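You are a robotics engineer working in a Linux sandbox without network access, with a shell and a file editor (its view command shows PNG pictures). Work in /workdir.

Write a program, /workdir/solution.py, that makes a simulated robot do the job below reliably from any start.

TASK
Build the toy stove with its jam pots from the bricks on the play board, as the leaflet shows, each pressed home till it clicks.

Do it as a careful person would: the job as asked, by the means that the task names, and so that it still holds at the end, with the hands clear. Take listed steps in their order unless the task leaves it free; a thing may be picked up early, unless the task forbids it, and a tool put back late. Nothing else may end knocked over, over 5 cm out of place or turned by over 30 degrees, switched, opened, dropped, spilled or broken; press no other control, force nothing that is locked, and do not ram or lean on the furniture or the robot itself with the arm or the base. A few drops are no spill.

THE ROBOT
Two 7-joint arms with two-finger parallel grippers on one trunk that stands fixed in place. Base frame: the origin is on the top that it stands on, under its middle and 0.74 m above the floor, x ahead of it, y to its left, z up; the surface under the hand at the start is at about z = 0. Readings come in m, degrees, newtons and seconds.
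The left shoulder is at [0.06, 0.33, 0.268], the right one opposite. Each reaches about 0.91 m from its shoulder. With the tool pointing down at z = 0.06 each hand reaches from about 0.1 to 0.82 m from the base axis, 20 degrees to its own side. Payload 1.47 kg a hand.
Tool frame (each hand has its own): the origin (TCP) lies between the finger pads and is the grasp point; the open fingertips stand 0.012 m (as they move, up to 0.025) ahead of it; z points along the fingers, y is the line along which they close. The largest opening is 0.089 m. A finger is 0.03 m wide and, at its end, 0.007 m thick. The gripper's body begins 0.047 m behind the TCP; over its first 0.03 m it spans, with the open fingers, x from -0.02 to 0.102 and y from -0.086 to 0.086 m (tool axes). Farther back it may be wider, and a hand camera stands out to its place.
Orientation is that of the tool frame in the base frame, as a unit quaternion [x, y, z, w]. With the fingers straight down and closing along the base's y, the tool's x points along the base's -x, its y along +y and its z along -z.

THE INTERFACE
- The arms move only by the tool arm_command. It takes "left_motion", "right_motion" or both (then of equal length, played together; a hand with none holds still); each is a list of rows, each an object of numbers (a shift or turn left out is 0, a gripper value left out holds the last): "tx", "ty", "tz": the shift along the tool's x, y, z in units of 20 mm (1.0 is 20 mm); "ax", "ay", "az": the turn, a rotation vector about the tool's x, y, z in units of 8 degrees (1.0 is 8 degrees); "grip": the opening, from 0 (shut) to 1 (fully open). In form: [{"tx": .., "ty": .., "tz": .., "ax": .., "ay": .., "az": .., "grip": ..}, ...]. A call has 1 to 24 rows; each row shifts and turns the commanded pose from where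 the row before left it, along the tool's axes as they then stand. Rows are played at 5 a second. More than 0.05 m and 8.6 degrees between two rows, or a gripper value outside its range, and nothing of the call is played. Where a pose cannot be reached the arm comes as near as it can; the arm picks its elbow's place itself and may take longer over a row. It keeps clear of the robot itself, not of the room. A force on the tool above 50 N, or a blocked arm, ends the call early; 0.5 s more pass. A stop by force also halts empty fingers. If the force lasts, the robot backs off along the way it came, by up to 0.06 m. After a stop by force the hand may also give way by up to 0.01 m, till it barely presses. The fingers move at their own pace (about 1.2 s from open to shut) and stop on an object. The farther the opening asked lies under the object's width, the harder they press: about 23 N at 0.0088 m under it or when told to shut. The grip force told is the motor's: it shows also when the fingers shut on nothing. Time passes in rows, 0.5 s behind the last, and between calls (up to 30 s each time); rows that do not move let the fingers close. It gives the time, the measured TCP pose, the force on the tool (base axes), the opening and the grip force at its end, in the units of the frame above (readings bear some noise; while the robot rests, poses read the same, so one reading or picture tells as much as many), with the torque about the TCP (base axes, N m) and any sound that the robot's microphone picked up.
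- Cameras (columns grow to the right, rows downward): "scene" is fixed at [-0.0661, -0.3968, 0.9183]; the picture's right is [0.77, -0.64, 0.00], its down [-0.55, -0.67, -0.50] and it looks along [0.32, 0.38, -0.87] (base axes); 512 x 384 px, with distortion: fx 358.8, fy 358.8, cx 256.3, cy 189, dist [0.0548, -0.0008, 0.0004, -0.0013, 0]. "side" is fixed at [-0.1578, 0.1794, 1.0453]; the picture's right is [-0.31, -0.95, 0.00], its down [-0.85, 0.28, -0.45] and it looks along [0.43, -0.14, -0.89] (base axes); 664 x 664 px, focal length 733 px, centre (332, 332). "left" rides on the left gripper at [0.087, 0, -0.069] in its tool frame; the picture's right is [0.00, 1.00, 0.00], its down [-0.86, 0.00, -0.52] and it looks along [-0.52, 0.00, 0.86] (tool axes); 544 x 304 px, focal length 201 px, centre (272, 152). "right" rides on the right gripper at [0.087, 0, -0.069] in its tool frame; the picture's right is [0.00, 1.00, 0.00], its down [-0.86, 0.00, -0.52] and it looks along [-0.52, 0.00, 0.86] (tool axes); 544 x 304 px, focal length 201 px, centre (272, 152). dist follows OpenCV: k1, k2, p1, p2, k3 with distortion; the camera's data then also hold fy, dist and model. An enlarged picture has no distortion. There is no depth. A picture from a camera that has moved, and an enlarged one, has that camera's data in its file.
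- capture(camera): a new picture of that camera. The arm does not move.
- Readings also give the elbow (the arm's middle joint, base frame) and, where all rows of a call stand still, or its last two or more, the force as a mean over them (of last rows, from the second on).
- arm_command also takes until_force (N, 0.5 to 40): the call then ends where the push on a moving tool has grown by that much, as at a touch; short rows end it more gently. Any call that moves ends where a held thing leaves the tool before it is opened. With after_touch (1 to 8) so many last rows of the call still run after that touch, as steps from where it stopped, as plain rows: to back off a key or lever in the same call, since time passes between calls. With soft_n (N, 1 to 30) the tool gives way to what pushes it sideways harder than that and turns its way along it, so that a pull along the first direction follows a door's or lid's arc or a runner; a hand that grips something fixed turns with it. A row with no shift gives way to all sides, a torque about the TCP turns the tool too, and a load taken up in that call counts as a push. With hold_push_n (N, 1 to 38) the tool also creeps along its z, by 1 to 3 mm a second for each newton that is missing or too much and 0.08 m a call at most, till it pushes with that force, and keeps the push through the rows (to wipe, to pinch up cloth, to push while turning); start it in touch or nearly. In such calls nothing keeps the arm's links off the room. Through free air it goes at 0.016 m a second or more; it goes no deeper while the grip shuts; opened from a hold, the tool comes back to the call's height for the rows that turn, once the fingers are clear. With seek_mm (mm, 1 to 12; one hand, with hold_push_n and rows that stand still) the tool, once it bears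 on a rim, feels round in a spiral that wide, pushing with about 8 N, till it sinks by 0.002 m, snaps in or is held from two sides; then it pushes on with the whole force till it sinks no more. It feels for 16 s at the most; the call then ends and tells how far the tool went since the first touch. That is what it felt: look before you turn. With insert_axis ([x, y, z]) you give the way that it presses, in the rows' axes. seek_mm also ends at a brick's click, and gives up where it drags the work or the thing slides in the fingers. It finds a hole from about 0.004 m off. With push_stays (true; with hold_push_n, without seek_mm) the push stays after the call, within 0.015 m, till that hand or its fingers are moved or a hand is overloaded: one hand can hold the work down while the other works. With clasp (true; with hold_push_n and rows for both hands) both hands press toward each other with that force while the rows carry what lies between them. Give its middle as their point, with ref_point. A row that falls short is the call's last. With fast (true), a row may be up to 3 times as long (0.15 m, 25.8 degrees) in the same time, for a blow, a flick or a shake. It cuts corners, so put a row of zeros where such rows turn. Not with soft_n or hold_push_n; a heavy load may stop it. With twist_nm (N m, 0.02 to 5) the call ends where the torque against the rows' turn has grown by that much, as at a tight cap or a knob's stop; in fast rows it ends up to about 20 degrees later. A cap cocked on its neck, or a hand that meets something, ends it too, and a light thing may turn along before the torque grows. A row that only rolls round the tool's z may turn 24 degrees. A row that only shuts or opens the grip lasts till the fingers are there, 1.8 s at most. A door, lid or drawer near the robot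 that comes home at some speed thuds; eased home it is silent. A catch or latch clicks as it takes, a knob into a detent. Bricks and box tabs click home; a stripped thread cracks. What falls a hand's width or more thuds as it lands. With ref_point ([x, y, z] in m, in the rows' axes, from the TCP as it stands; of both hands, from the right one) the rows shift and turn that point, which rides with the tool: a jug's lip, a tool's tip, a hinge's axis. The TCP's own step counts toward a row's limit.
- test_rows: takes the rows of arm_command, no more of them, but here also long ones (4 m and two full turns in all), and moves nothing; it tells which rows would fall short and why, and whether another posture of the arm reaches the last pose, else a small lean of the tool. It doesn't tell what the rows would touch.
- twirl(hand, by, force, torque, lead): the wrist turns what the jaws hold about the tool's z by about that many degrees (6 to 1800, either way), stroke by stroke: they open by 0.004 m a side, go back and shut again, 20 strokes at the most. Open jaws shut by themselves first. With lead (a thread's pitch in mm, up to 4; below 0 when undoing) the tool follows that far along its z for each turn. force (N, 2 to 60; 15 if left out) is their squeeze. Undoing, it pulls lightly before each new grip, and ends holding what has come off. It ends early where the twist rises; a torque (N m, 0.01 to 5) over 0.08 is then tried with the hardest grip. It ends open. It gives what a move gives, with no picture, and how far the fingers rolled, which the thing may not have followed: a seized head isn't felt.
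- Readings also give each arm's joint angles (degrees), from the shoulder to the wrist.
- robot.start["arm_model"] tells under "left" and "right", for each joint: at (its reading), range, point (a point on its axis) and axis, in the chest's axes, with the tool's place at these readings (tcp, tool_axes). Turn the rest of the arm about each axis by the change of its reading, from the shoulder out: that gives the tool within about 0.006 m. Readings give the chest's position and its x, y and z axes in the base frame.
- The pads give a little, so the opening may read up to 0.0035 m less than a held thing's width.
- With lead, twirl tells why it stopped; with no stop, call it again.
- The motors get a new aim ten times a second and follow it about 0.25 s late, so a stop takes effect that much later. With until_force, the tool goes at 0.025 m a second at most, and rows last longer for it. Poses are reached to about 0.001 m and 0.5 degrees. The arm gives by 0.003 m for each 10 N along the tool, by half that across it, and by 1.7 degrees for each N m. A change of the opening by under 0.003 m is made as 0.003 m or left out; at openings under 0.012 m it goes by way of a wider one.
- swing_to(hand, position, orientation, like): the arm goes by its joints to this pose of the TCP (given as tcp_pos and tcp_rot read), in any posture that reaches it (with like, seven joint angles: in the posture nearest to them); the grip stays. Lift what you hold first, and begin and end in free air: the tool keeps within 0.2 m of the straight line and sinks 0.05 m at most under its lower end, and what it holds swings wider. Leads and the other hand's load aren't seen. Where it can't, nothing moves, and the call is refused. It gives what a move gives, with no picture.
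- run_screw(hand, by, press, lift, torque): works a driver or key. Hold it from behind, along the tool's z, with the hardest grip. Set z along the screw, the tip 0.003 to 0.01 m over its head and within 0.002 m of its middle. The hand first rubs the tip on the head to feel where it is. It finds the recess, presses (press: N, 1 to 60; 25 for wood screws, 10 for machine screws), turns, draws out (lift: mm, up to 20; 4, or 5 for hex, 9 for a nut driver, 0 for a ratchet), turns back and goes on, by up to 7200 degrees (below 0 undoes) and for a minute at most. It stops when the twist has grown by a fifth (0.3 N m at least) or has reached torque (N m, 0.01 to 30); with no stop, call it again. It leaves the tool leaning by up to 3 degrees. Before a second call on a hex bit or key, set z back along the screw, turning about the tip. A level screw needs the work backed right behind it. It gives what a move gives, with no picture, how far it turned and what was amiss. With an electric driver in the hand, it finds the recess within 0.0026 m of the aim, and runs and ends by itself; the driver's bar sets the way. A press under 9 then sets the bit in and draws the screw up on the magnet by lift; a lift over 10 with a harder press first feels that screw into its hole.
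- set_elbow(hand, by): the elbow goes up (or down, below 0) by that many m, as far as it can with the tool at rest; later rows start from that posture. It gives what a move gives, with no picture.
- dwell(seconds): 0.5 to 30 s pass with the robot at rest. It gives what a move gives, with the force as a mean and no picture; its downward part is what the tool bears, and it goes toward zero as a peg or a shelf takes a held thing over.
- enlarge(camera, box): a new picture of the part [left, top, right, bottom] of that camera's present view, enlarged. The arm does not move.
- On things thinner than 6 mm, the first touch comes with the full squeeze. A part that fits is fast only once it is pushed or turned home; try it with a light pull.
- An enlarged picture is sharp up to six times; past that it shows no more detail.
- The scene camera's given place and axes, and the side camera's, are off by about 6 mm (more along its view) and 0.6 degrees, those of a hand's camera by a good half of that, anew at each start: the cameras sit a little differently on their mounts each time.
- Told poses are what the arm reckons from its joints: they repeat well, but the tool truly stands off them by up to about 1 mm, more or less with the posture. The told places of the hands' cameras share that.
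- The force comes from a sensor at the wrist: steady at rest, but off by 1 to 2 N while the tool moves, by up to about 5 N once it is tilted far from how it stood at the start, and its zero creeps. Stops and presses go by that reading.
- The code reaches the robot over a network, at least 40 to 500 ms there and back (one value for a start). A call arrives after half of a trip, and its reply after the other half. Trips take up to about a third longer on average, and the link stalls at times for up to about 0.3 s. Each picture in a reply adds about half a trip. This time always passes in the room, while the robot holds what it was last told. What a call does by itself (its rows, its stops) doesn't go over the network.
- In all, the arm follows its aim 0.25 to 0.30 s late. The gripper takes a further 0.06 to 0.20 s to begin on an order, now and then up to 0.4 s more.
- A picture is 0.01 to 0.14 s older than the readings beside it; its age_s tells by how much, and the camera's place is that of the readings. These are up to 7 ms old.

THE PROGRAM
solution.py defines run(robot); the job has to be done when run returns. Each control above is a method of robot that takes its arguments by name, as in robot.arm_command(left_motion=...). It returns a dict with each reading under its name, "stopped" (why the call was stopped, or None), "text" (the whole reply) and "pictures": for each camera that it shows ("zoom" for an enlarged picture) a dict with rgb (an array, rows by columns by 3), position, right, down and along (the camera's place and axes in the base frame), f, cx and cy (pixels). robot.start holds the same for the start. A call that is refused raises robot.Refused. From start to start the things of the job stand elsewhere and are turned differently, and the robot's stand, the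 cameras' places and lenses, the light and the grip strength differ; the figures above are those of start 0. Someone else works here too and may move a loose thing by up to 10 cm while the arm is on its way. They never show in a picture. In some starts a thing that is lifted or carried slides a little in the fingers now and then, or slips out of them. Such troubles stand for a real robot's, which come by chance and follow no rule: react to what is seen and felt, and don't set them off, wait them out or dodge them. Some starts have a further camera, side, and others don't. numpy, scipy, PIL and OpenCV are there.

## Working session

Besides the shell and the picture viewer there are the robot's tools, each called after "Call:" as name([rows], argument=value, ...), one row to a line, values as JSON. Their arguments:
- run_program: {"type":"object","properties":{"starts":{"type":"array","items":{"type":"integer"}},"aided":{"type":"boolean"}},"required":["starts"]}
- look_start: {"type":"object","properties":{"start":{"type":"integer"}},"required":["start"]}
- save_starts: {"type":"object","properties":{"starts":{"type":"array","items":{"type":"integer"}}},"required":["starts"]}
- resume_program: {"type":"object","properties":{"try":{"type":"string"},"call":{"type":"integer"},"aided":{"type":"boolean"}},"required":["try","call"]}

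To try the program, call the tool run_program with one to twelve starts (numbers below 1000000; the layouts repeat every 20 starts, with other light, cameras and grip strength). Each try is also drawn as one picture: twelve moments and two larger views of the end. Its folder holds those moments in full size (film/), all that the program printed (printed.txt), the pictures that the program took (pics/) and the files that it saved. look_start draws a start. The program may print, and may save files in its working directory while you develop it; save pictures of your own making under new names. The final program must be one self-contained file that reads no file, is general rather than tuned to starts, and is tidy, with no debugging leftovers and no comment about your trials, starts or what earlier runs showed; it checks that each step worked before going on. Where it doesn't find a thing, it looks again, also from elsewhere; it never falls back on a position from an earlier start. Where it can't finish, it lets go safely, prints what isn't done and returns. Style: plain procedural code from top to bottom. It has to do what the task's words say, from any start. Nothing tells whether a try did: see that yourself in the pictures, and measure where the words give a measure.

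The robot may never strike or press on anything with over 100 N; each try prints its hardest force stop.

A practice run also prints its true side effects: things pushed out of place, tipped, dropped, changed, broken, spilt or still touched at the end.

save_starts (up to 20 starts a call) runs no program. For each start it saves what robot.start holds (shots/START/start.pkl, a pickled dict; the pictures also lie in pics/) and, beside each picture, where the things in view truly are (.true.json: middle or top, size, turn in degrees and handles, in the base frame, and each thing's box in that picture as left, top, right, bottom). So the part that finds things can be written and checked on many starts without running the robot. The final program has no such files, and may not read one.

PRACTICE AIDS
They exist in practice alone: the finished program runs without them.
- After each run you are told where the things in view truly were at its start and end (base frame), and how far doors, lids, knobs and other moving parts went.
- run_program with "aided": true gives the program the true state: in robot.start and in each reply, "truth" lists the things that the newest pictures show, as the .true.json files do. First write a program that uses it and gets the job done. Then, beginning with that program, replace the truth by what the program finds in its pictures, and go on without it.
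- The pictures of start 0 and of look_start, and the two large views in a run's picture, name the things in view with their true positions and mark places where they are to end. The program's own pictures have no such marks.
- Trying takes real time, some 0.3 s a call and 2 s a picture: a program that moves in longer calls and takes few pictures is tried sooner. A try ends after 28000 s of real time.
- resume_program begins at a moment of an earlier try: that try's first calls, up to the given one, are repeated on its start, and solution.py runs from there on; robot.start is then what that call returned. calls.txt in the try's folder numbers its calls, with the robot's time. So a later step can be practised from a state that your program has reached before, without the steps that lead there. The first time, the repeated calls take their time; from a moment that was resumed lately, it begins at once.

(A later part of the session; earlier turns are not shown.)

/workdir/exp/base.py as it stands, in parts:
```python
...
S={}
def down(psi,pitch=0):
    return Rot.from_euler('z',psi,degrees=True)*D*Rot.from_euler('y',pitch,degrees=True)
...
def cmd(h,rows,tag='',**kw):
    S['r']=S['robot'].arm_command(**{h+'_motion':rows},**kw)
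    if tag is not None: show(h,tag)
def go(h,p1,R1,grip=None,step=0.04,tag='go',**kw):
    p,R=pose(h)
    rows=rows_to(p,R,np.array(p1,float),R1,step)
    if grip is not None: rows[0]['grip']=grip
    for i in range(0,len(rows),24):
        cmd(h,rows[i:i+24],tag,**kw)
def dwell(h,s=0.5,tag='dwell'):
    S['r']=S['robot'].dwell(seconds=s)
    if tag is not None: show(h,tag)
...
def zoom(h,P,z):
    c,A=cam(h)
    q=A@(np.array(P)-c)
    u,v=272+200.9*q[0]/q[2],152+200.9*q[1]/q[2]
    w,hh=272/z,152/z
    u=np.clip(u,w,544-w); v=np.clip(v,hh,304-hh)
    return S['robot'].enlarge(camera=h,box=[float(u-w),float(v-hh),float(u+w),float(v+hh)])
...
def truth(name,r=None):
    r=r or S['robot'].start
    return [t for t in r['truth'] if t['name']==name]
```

View /workdir/v/a.png

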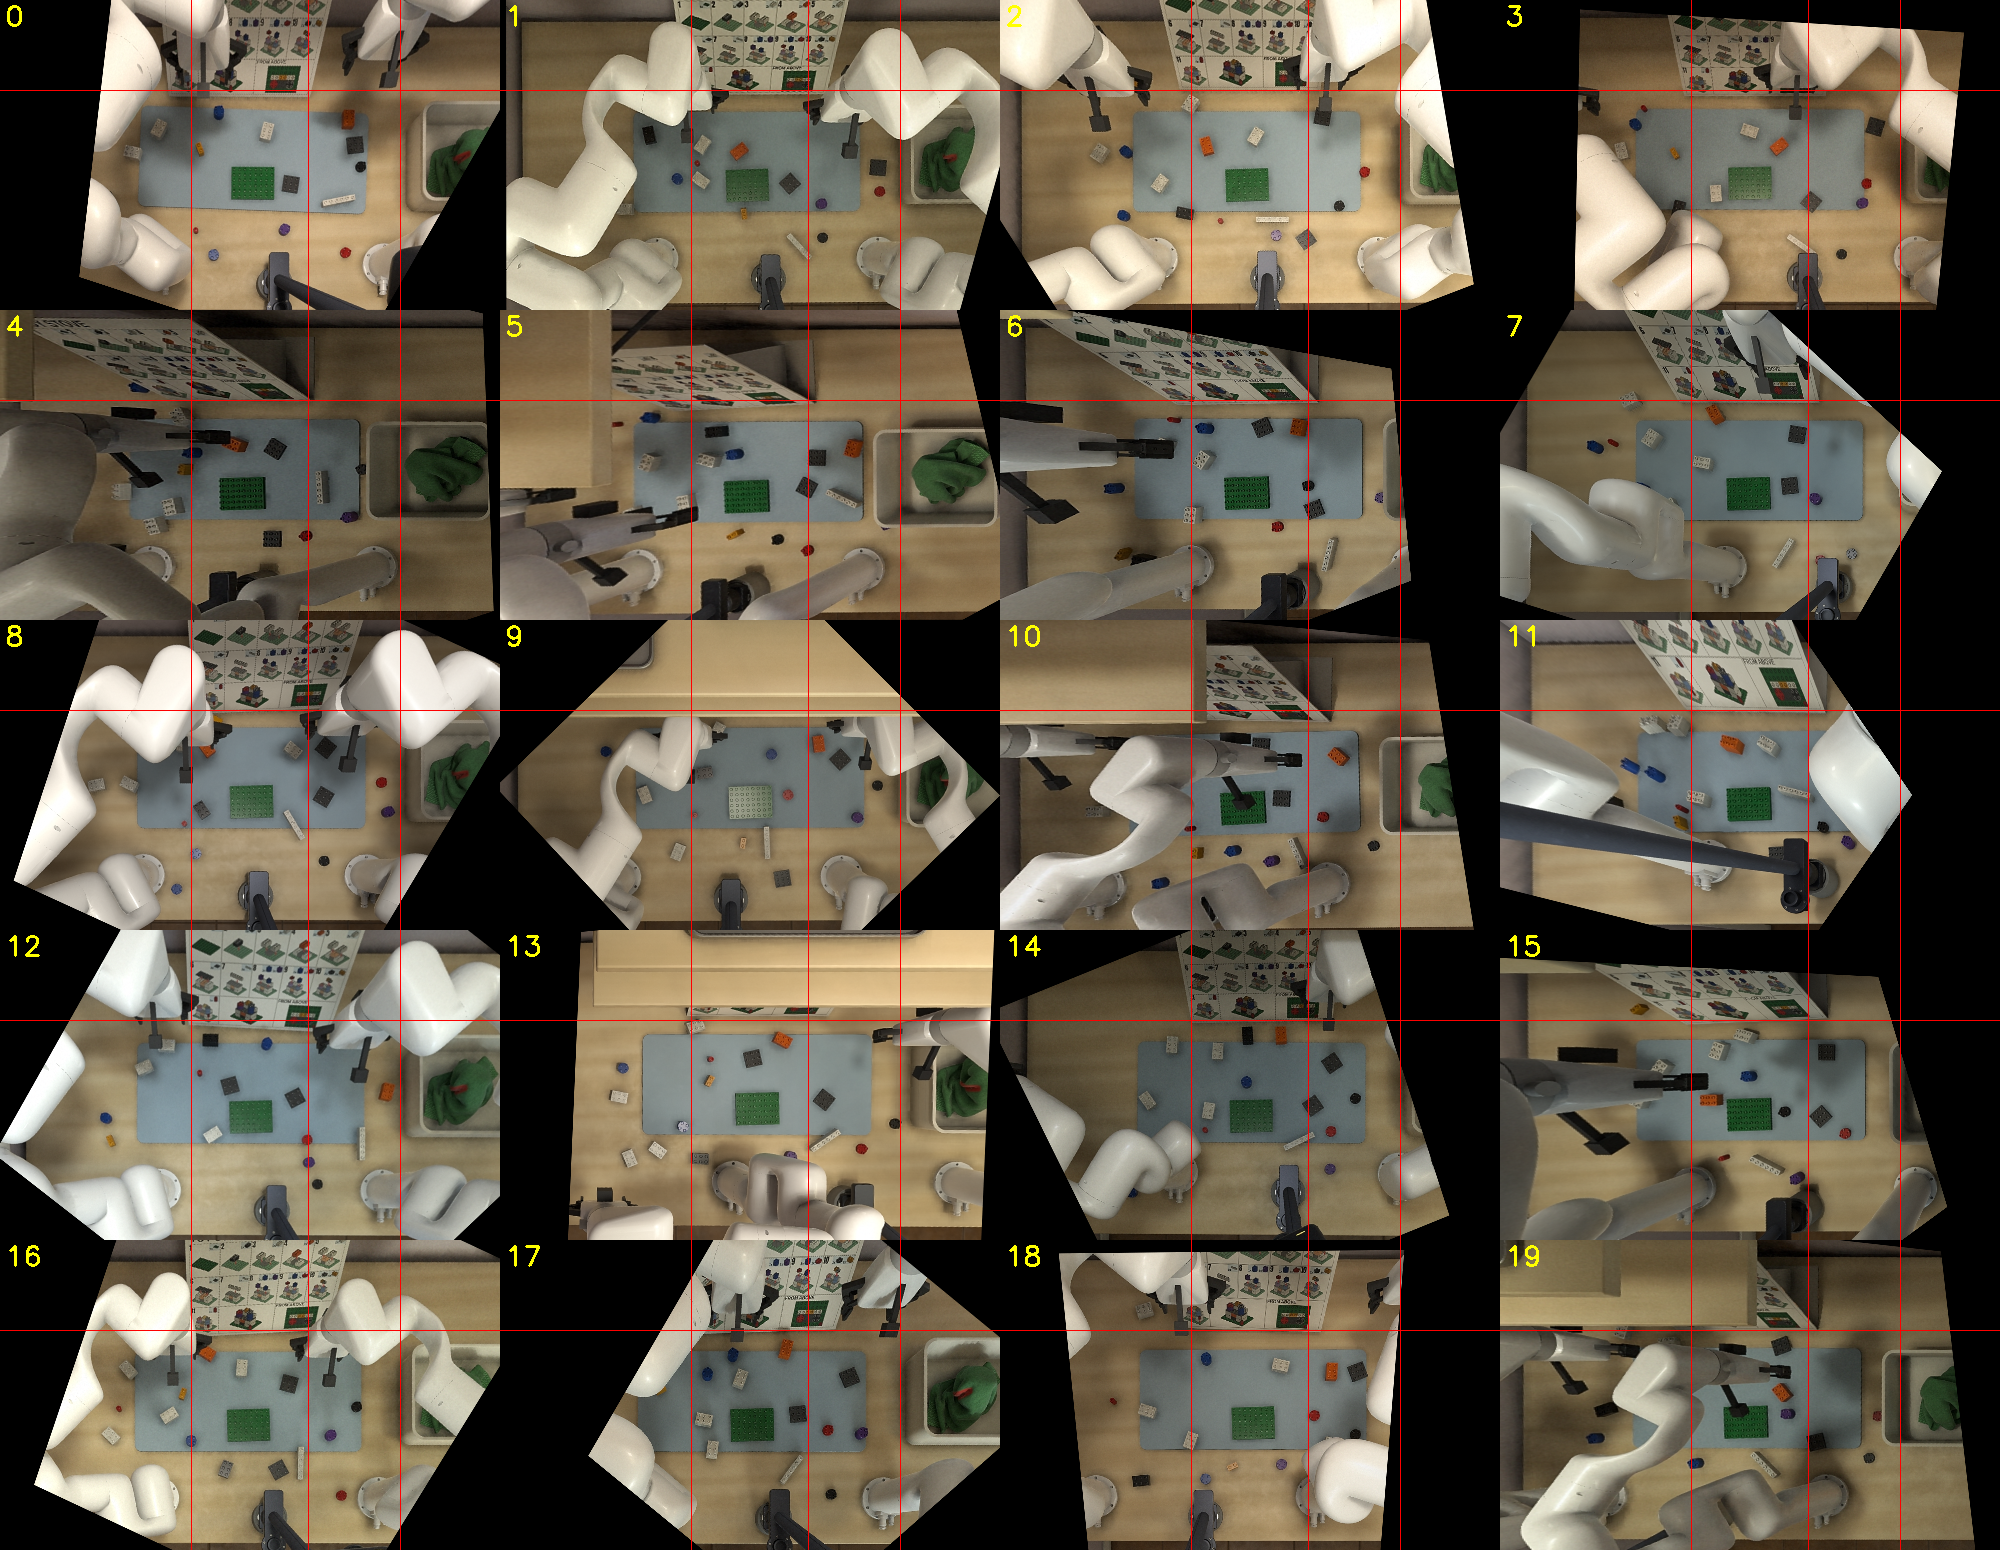

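```bash
cd /workdir; cat > /tmp/tri.py <<'EOF'
import numpy as np, json, pickle
def ray(s,u,v):
    p=pickle.load(open(f'shots/{s}/start.pkl','rb'))['pictures']['side']
    b=np.array([t for t in json.load(open(f'shots/{s}/pics/000_side.true.json'))['things'] if 'base' in t['name']][0]['centre']); b[2]=0
    d=p['right']*(u-p['cx'])/p['f']+p['down']*(v-p['cy'])/p['f']+p['along']
    return p['position']-b,d/np.linalg.norm(d)
def tri(name,obs):
    A=np.zeros((3,3));B=np.zeros(3)
    rs=[ray(*o) for o in obs]
    for c,d in rs:
        M=np.eye(3)-np.outer(d,d);A+=M;B+=M@c
    X=np.linalg.solve(A,B)
    print(name,X.round(3),[round(float(np.linalg.norm(np.cross(X-c,d))),3) for c,d in rs])
def onz(name,o,z):
    c,d=ray(*o); print(name,(c+d*(z-c[2])/d[2]).round(3))
tri('low shelf right corner top',[(4,423,158),(5,381,207),(10,505,313)])
tri('low shelf right corner bottom',[(4,425,174),(5,383,221),(10,505,326)])
tri('upper shelf right corner',[(5,386,21),(10,541,128)])
tri('leaflet top right',[(4,551,294),(5,553,304),(12,277,53),(16,353,54)])
tri('leaflet top left',[(2,333,77),(8,123,95),(12,64,178)])
onz('leaflet bottom right',(4,444,401),0);onz('leaflet bottom right',(5,446,419),0);onz('lbr',(10,501,477),0)
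onz('leaflet bottom left',(2,308,217),0);onz('lbl',(14,327,138),0);onz('lbl',(7,434,160),0)
tri('tub near-left rim',[(12,514,211),(17,549,180),(4,240,470),(5,215,466)])
tri('tub far-left rim',[(12,436,153),(17,431,77),(4,412,473),(5,376,487)])
for z in (0.42,0.44,0.46):
  onz('shelf left',(13,153,630),z); onz('shelf edge 1',(1,0,152),z); onz('shelf edge 1',(1,660,72),z); onz('shelf edge 2',(2,663,100),z)
onz('wall',(6,560,92),0);onz('wall',(1,22,200),0);onz('wall',(1,625,127),0)
for n,o in (('mat',(13,208,527)),('mat',(13,396,523)),('mat',(13,210,151)),('mat',(13,374,149))): onz(n,o,0.006)
EOF
python3 /tmp/tri.py; python3 -c "
from PIL import Image
W=Image.new('RGB',(512*4,384*2))
for i,s in enumerate([0,1,4,5,9,10,13,18]): W.paste(Image.open(f'shots/{s}/pics/000_scene.png'),(512*(i%4),384*(i//4)))
W.save('v/a.png')"
```

```text
low shelf right corner top [ 0.181 -0.488  0.633] [0.007, 0.004, 0.009]
low shelf right corner bottom [ 0.184 -0.487  0.614] [0.007, 0.004, 0.01]
upper shelf right corner [ 0.176 -0.452  0.834] [0.001, 0.001]
leaflet top right [ 0.404 -0.221  0.282] [0.02, 0.032, 0.025, 0.012]
leaflet top left [0.337 0.169 0.368] [0.003, 0.009, 0.007]
leaflet bottom right [ 0.276 -0.185  0.   ]
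leaflet bottom right [ 0.271 -0.19   0.   ]
lbr [ 0.245 -0.237  0.   ]
leaflet bottom left [0.285 0.21  0.   ]
lbl [0.278 0.179 0.   ]
lbl [0.275 0.209 0.   ]
tub near-left rim [-0.059 -0.461  0.096] [0.008, 0.002, 0.007, 0.013]
tub far-left rim [ 0.181 -0.445  0.081] [0.037, 0.016, 0.026, 0.007]
shelf left [0.236 0.482 0.42 ]
shelf edge 1 [0.332 0.482 0.42 ]
shelf edge 1 [ 0.333 -0.558  0.42 ]
shelf edge 2 [ 0.418 -0.308  0.42 ]
shelf left [0.232 0.483 0.44 ]
shelf edge 1 [0.318 0.47  0.44 ]
shelf edge 1 [ 0.32  -0.542  0.44 ]
shelf edge 2 [ 0.395 -0.301  0.44 ]
shelf left [0.228 0.484 0.46 ]
shelf edge 1 [0.304 0.458 0.46 ]
shelf edge 1 [ 0.306 -0.526  0.46 ]
shelf edge 2 [ 0.373 -0.293  0.46 ]
wall [0.381 0.667 0.   ]
wall [0.49  0.682 0.   ]
wall [ 0.488 -0.771  0.   ]
mat [0.236 0.321 0.006]
mat [-0.059  0.327  0.006]
mat [ 0.238 -0.364  0.006]
mat [-0.065 -0.355  0.006]
```

View /workdir/v/a.png

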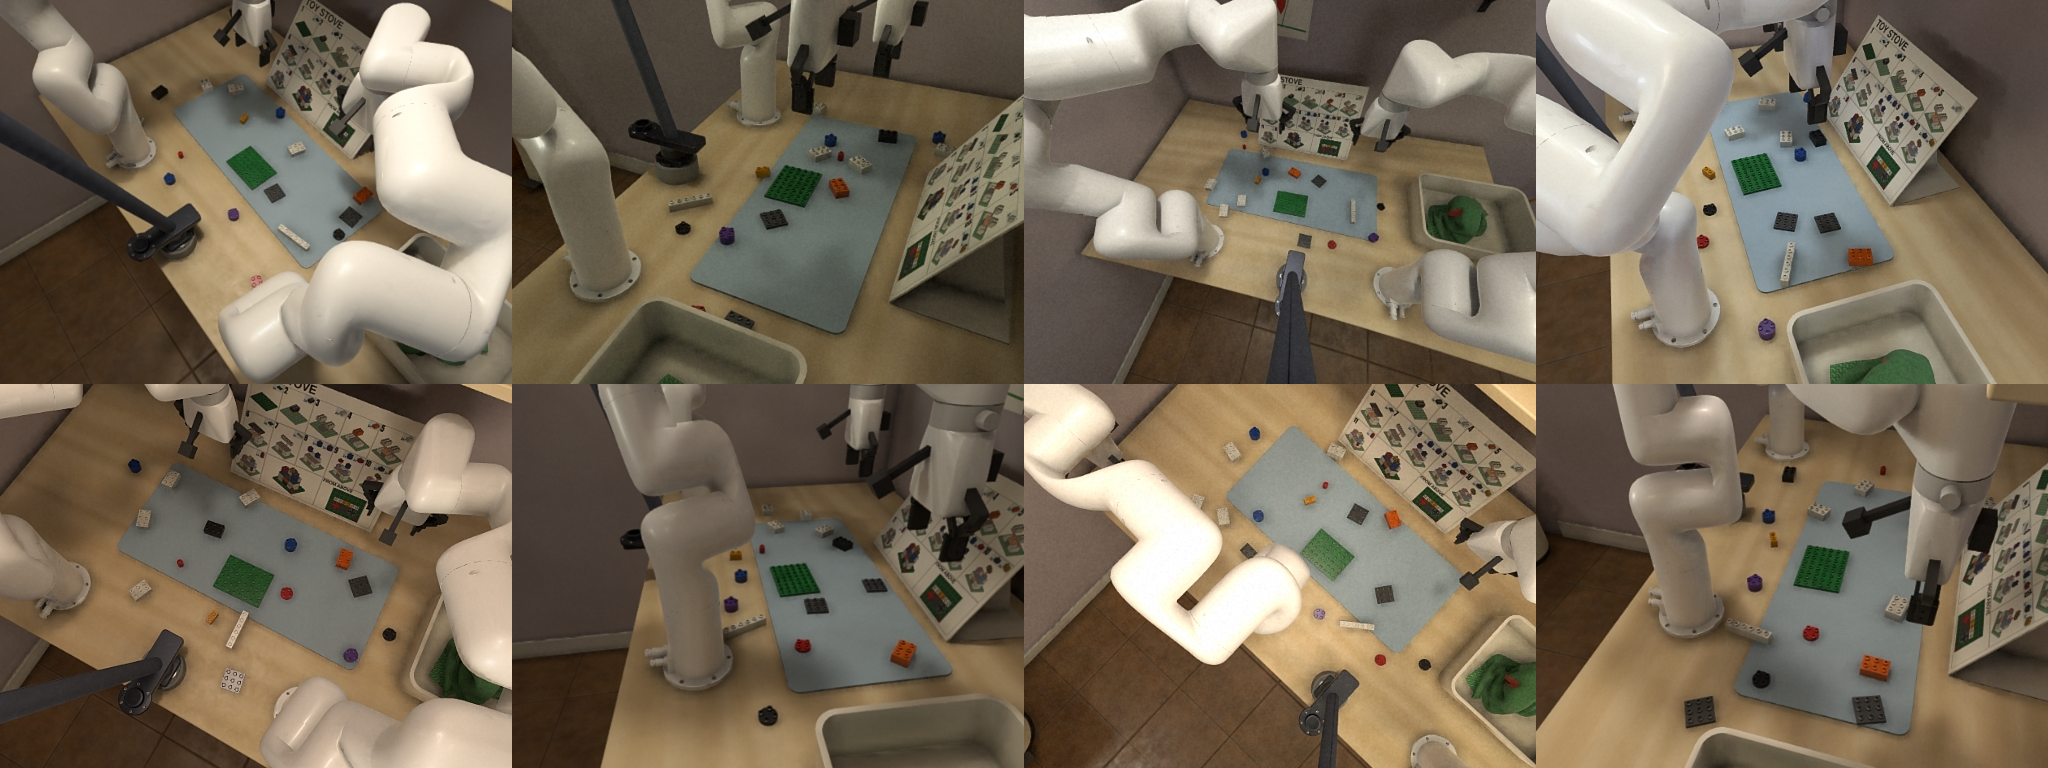

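```bash
cd /workdir
cat > exp/e2.py <<'EOF'
def run(robot):
    S['robot']=robot; S['r']=robot.start
    t0=time.time()
    pl=truth('green base plate')[0]; pc=np.array(pl['centre'])
    go('right',[0.2,-0.55,0.25],down(-30),tag=None)
    h='left'
    for psi,z,pit in ((0,0.12,0),(90,0.10,0),(180,0.10,0),(260,0.10,0),(90,0.07,-20),(90,0.2,0)):
        R=down(psi,pit)
        M=R.as_matrix()
        p=np.array([pc[0],pc[1],z])
        go(h,p,R,tag=None); dwell(h,tag='view')
        zoom(h,pc,1.6 if z<0.15 else 2.5)
    for g in (1,0.5,0.2):
        cmd(h,[{'grip':g}],'grip')
        robot.capture(camera=h)
    for name,i in (('white two-by-three brick',2),('blue round brick',1),('yellow one-by-two brick',0),('orange two-by-three brick',0)):
        c=np.array(truth(name)[i]['centre'])
        go(h,[c[0],c[1],0.08],down(120),grip=0.8,tag=None); dwell(h,tag=name)
        zoom(h,c,5)
        go(h,[c[0],c[1],0.08],down(200),grip=0.8,tag=None); dwell(h,tag=name)
        zoom(h,c,5)
    go(h,[0.25,0.55,0.2],down(120),tag=None)
    h='right'
    for name,i in (('dark grey three-by-three building plate',1),('purple round brick',0),('red round plate',0),('black round plate',0),('white one-by-six brick',0)):
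        c=np.array(truth(name)[i]['centre'])
        go(h,[0.3,-0.15,0.15],down(-60),tag=None)
        p=c+np.array([0.09,0.03,0]) if c[0]<0.2 else c
        go(h,[p[0],p[1],0.08],down(-60 if c[0]>0.2 else 0),grip=0.8,tag=None); dwell(h,tag=name)
        zoom(h,c,4)
    print(time.time()-t0)
EOF
cat exp/base.py exp/e2.py > solution.py; sed -i "s/extra=\[l for l in r\['text'\].split('\\\\n') if not l.startswith(std)\]/extra=[l for l in r['text'].split('\\\\n') if not l.startswith(std) and 'joints allow' not in l]/" exp/base.py; grep -n extra= exp/base.py; cat exp/base.py exp/e2.py > solution.py
```

```text
23:    extra=[l for l in r['text'].split('\n') if not l.startswith(std) and 'joints allow' not in l]
```

Call:
run_program(starts=[1], aided=true)

```text
start 1: the program ran to its end; ended at 101 s after 70 calls; force stops 0; side effects: none; picture: runs/005_start1/film.png
truly, at the start (base frame, m): green base plate middle [0.278, 0.059, 0.011], turned -88.0 degrees; black two-by-three brick middle [0.427, 0.349, 0.018], turned -168.0 degrees; white two-by-three brick middle [0.209, 0.423, 0.015], turned 87.0 degrees; white two-by-three brick middle [0.576, 0.347, 0.012], turned 173.0 degrees; orange two-by-three brick middle [0.378, 0.083, 0.018], turned -52.0 degrees; white two-by-three brick middle [0.292, 0.198, 0.018], turned -126.0 degrees; white two-by-three brick middle [0.397, 0.192, 0.018], turned -34.0 degrees; dark grey three-by-three building plate middle [0.33, -0.335, 0.005], turned 85.0 degrees; dark grey three-by-three building plate middle [0.283, -0.068, 0.011], turned 42.0 degrees; white one-by-six brick middle [0.094, -0.093, 0.012], turned -137.0 degrees; purple round brick middle [0.221, -0.16, 0.018], turned 105.0 degrees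; blue round brick middle [0.55, 0.405, 0.012], turned -38.0 degrees; red round plate middle [0.259, -0.339, 0.005], turned 108.0 degrees; blue round brick middle [0.297, 0.267, 0.018], turned 55.0 degrees; yellow one-by-two brick middle [0.193, 0.07, 0.016], turned -172.0 degrees; black round plate middle [0.12, -0.166, 0.005], turned 164.0 degrees
truly, at the end (base frame, m): green base plate middle [0.278, 0.059, 0.011], turned -88.0 degrees; black two-by-three brick middle [0.427, 0.349, 0.018], turned -168.0 degrees; white two-by-three brick middle [0.209, 0.423, 0.015], turned 87.0 degrees; white two-by-three brick middle [0.576, 0.347, 0.012], turned 173.0 degrees; orange two-by-three brick middle [0.378, 0.083, 0.018], turned -52.0 degrees; white two-by-three brick middle [0.292, 0.198, 0.018], turned -126.0 degrees; white two-by-three brick middle [0.397, 0.192, 0.018], turned -34.0 degrees; dark grey three-by-three building plate middle [0.33, -0.335, 0.005], turned 85.0 degrees; dark grey three-by-three building plate middle [0.283, -0.068, 0.011], turned 42.0 degrees; white one-by-six brick middle [0.094, -0.093, 0.012], turned -137.0 degrees; purple round brick middle [0.221, -0.16, 0.018], turned 105.0 degrees; blue round brick middle [0.55, 0.405, 0.012], turned -38.0 degrees; red round plate middle [0.259, -0.339, 0.005], turned 108.0 degrees; blue round brick middle [0.297, 0.267, 0.018], turned 55.0 degrees; yellow one-by-two brick middle [0.193, 0.07, 0.016], turned -172.0 degrees; black round plate middle [0.12, -0.166, 0.005], turned 164.0 degrees
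 24.3, 143.1, 11.0, 59.6, -48.2] []
white two-by-three brick 39.2 None [0.2918, 0.1985, 0.0801] [0.867, -0.499, -0.001, -0.001] F [0.1, -0.2, -0.4] T [0.02, 0.02, 0.01] w 0.0708 0.1 [14.4, -25.7, 18.1, 168.0, 12.7, 37.5, -39.3] []
white two-by-three brick 43.3 None [0.292, 0.1976, 0.0801] [0.985, 0.173, 0.0, 0.0] F [0.1, 0.1, -0.3] T [-0.02, 0.02, 0.0] w 0.0708 0.0 [1.4, -28.2, 33.5, 167.3, 24.3, 39.4, 32.4] []
blue round brick 47.5 None [0.2968, 0.2674, 0.0799] [0.866, -0.5, 0.003, 0.0] F [0.2, -0.1, -0.1] T [0.01, 0.02, 0.01] w 0.0708 0.0 [9.4, -31.2, 6.9, 172.5, 5.9, 38.3, -49.2] []
blue round brick 51.8 None [0.2966, 0.2677, 0.0799] [0.985, 0.174, 0.0, 0.0] F [0.2, 0.0, -0.2] T [-0.01, 0.01, 0.0] w 0.0708 0.0 [-5.2, -32.9, 25.3, 171.7, 20.8, 40.6, 20.3] []
yellow one-by-two brick 56.2 None [0.1927, 0.07, 0.08] [0.866, -0.501, -0.002, 0.0] F [0.1, 0.1, -0.3] T [-0.01, 0.01, 0.0] w 0.0708 0.1 [31.1, -22.1, 35.5, 162.8, 21.2, 37.5, -12.6] []
yellow one-by-two brick 60.7 None [0.1927, 0.0702, 0.0796] [0.985, 0.173, -0.001, -0.001] F [-0.1, -0.1, -0.3] T [0.01, -0.01, 0.0] w 0.0708 0.1 [16.7, -27.3, 51.7, 161.9, 33.5, 41.0, 58.3] []
orange two-by-three brick 64.9 None [0.3786, 0.0834, 0.0806] [0.866, -0.499, 0.0, 0.0] F [-0.1, 0.0, -0.4] T [0.0, -0.01, 0.0] w 0.0708 0.0 [3.0, 2.5, 34.6, 142.0, -2.3, 36.0, -20.5] []
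orange two-by-three brick 69.0 None [0.3778, 0.0827, 0.0803] [0.985, 0.172, 0.0, 0.001] F [0.3, 0.0, -0.4] T [-0.01, 0.04, 0.0] w 0.0708 0.1 [6.5, 2.3, 31.2, 142.1, -2.0, 35.9, 59.1] []
dark grey three-by-three building plate 78.3 None [0.2835, -0.0678, 0.0808] [0.501, 0.866, 0.004, -0.001] F [-0.1, 0.2, 0.1] T [-0.04, -0.02, 0.01] w 0.0708 0.0 [53.5, -8.4, -4.2, 153.9, -0.8, 34.1, -69.8] []
purple round brick 82.6 None [0.2213, -0.1609, 0.0801] [0.501, 0.866, 0.001, 0.0] F [-0.1, 0.4, 0.1] T [-0.07, -0.03, 0.02] w 0.0708 0.2 [49.7, -34.3, -4.4, 174.3, -3.9, 39.9, -70.9] []
red round plate 87.3 None [0.2579, -0.3386, 0.0805] [0.499, 0.867, 0.001, 0.004] F [0.2, 0.2, 0.0] T [-0.04, 0.03, 0.01] w 0.0708 0.1 [16.0, -51.4, -28.3, 179.9, -28.6, 51.1, -103.9] []
black round plate 94.6 None [0.2093, -0.1347, 0.08] [0.002, 1.0, -0.001, -0.002] F [0.0, 0.1, -0.1] T [-0.02, -0.01, 0.01] w 0.0708 0.0 [63.1, -30.8, -13.4, 171.8, -10.7, 39.1, -119.8] []
white one-by-six brick 100.7 None [0.1836, -0.0633, 0.0784] [-0.002, 1.0, -0.003, 0.001] F [0.2, 0.0, -0.1] T [0.0, 0.03, 0.01] w 0.0708 0.1 [70.7, -18.0, -6.0, 163.1, -3.7, 35.0, -112.2] []
90.47966313362122
```

```bash
cd /workdir; cat > montage.py <<'EOF'
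import sys,glob
from PIL import Image, ImageDraw
def montage(fs,out='v/a.png',cols=4,scale=1.0,rot=180):
    w,h=int(544*scale),int(304*scale)
    W=Image.new('RGB',(w*cols,h*((len(fs)+cols-1)//cols)))
    for i,f in enumerate(fs):
        im=Image.open(f).convert('RGB').rotate(rot).resize((w,h),Image.LANCZOS)
        ImageDraw.Draw(im).text((3,3),f.split('/')[-1][:-4],fill=(255,255,0))
        W.paste(im,(w*(i%cols),h*(i//cols)))
    W.save(out)
if __name__=='__main__':
    fs=[f for f in sorted(glob.glob(sys.argv[1]+'/pics/*.png')) if '/000_' not in f]
    a,b=(int(sys.argv[2]),int(sys.argv[3])) if len(sys.argv)>3 else (0,999)
    fs=[f for f in fs if a<=int(f.split('/')[-1].split('_')[0])<=b]
    montage(fs,cols=int(sys.argv[4]) if len(sys.argv)>4 else 4,scale=float(sys.argv[5]) if len(sys.argv)>5 else 0.9)
EOF
python3 montage.py runs/005_start1
```

```text
(no output)
```

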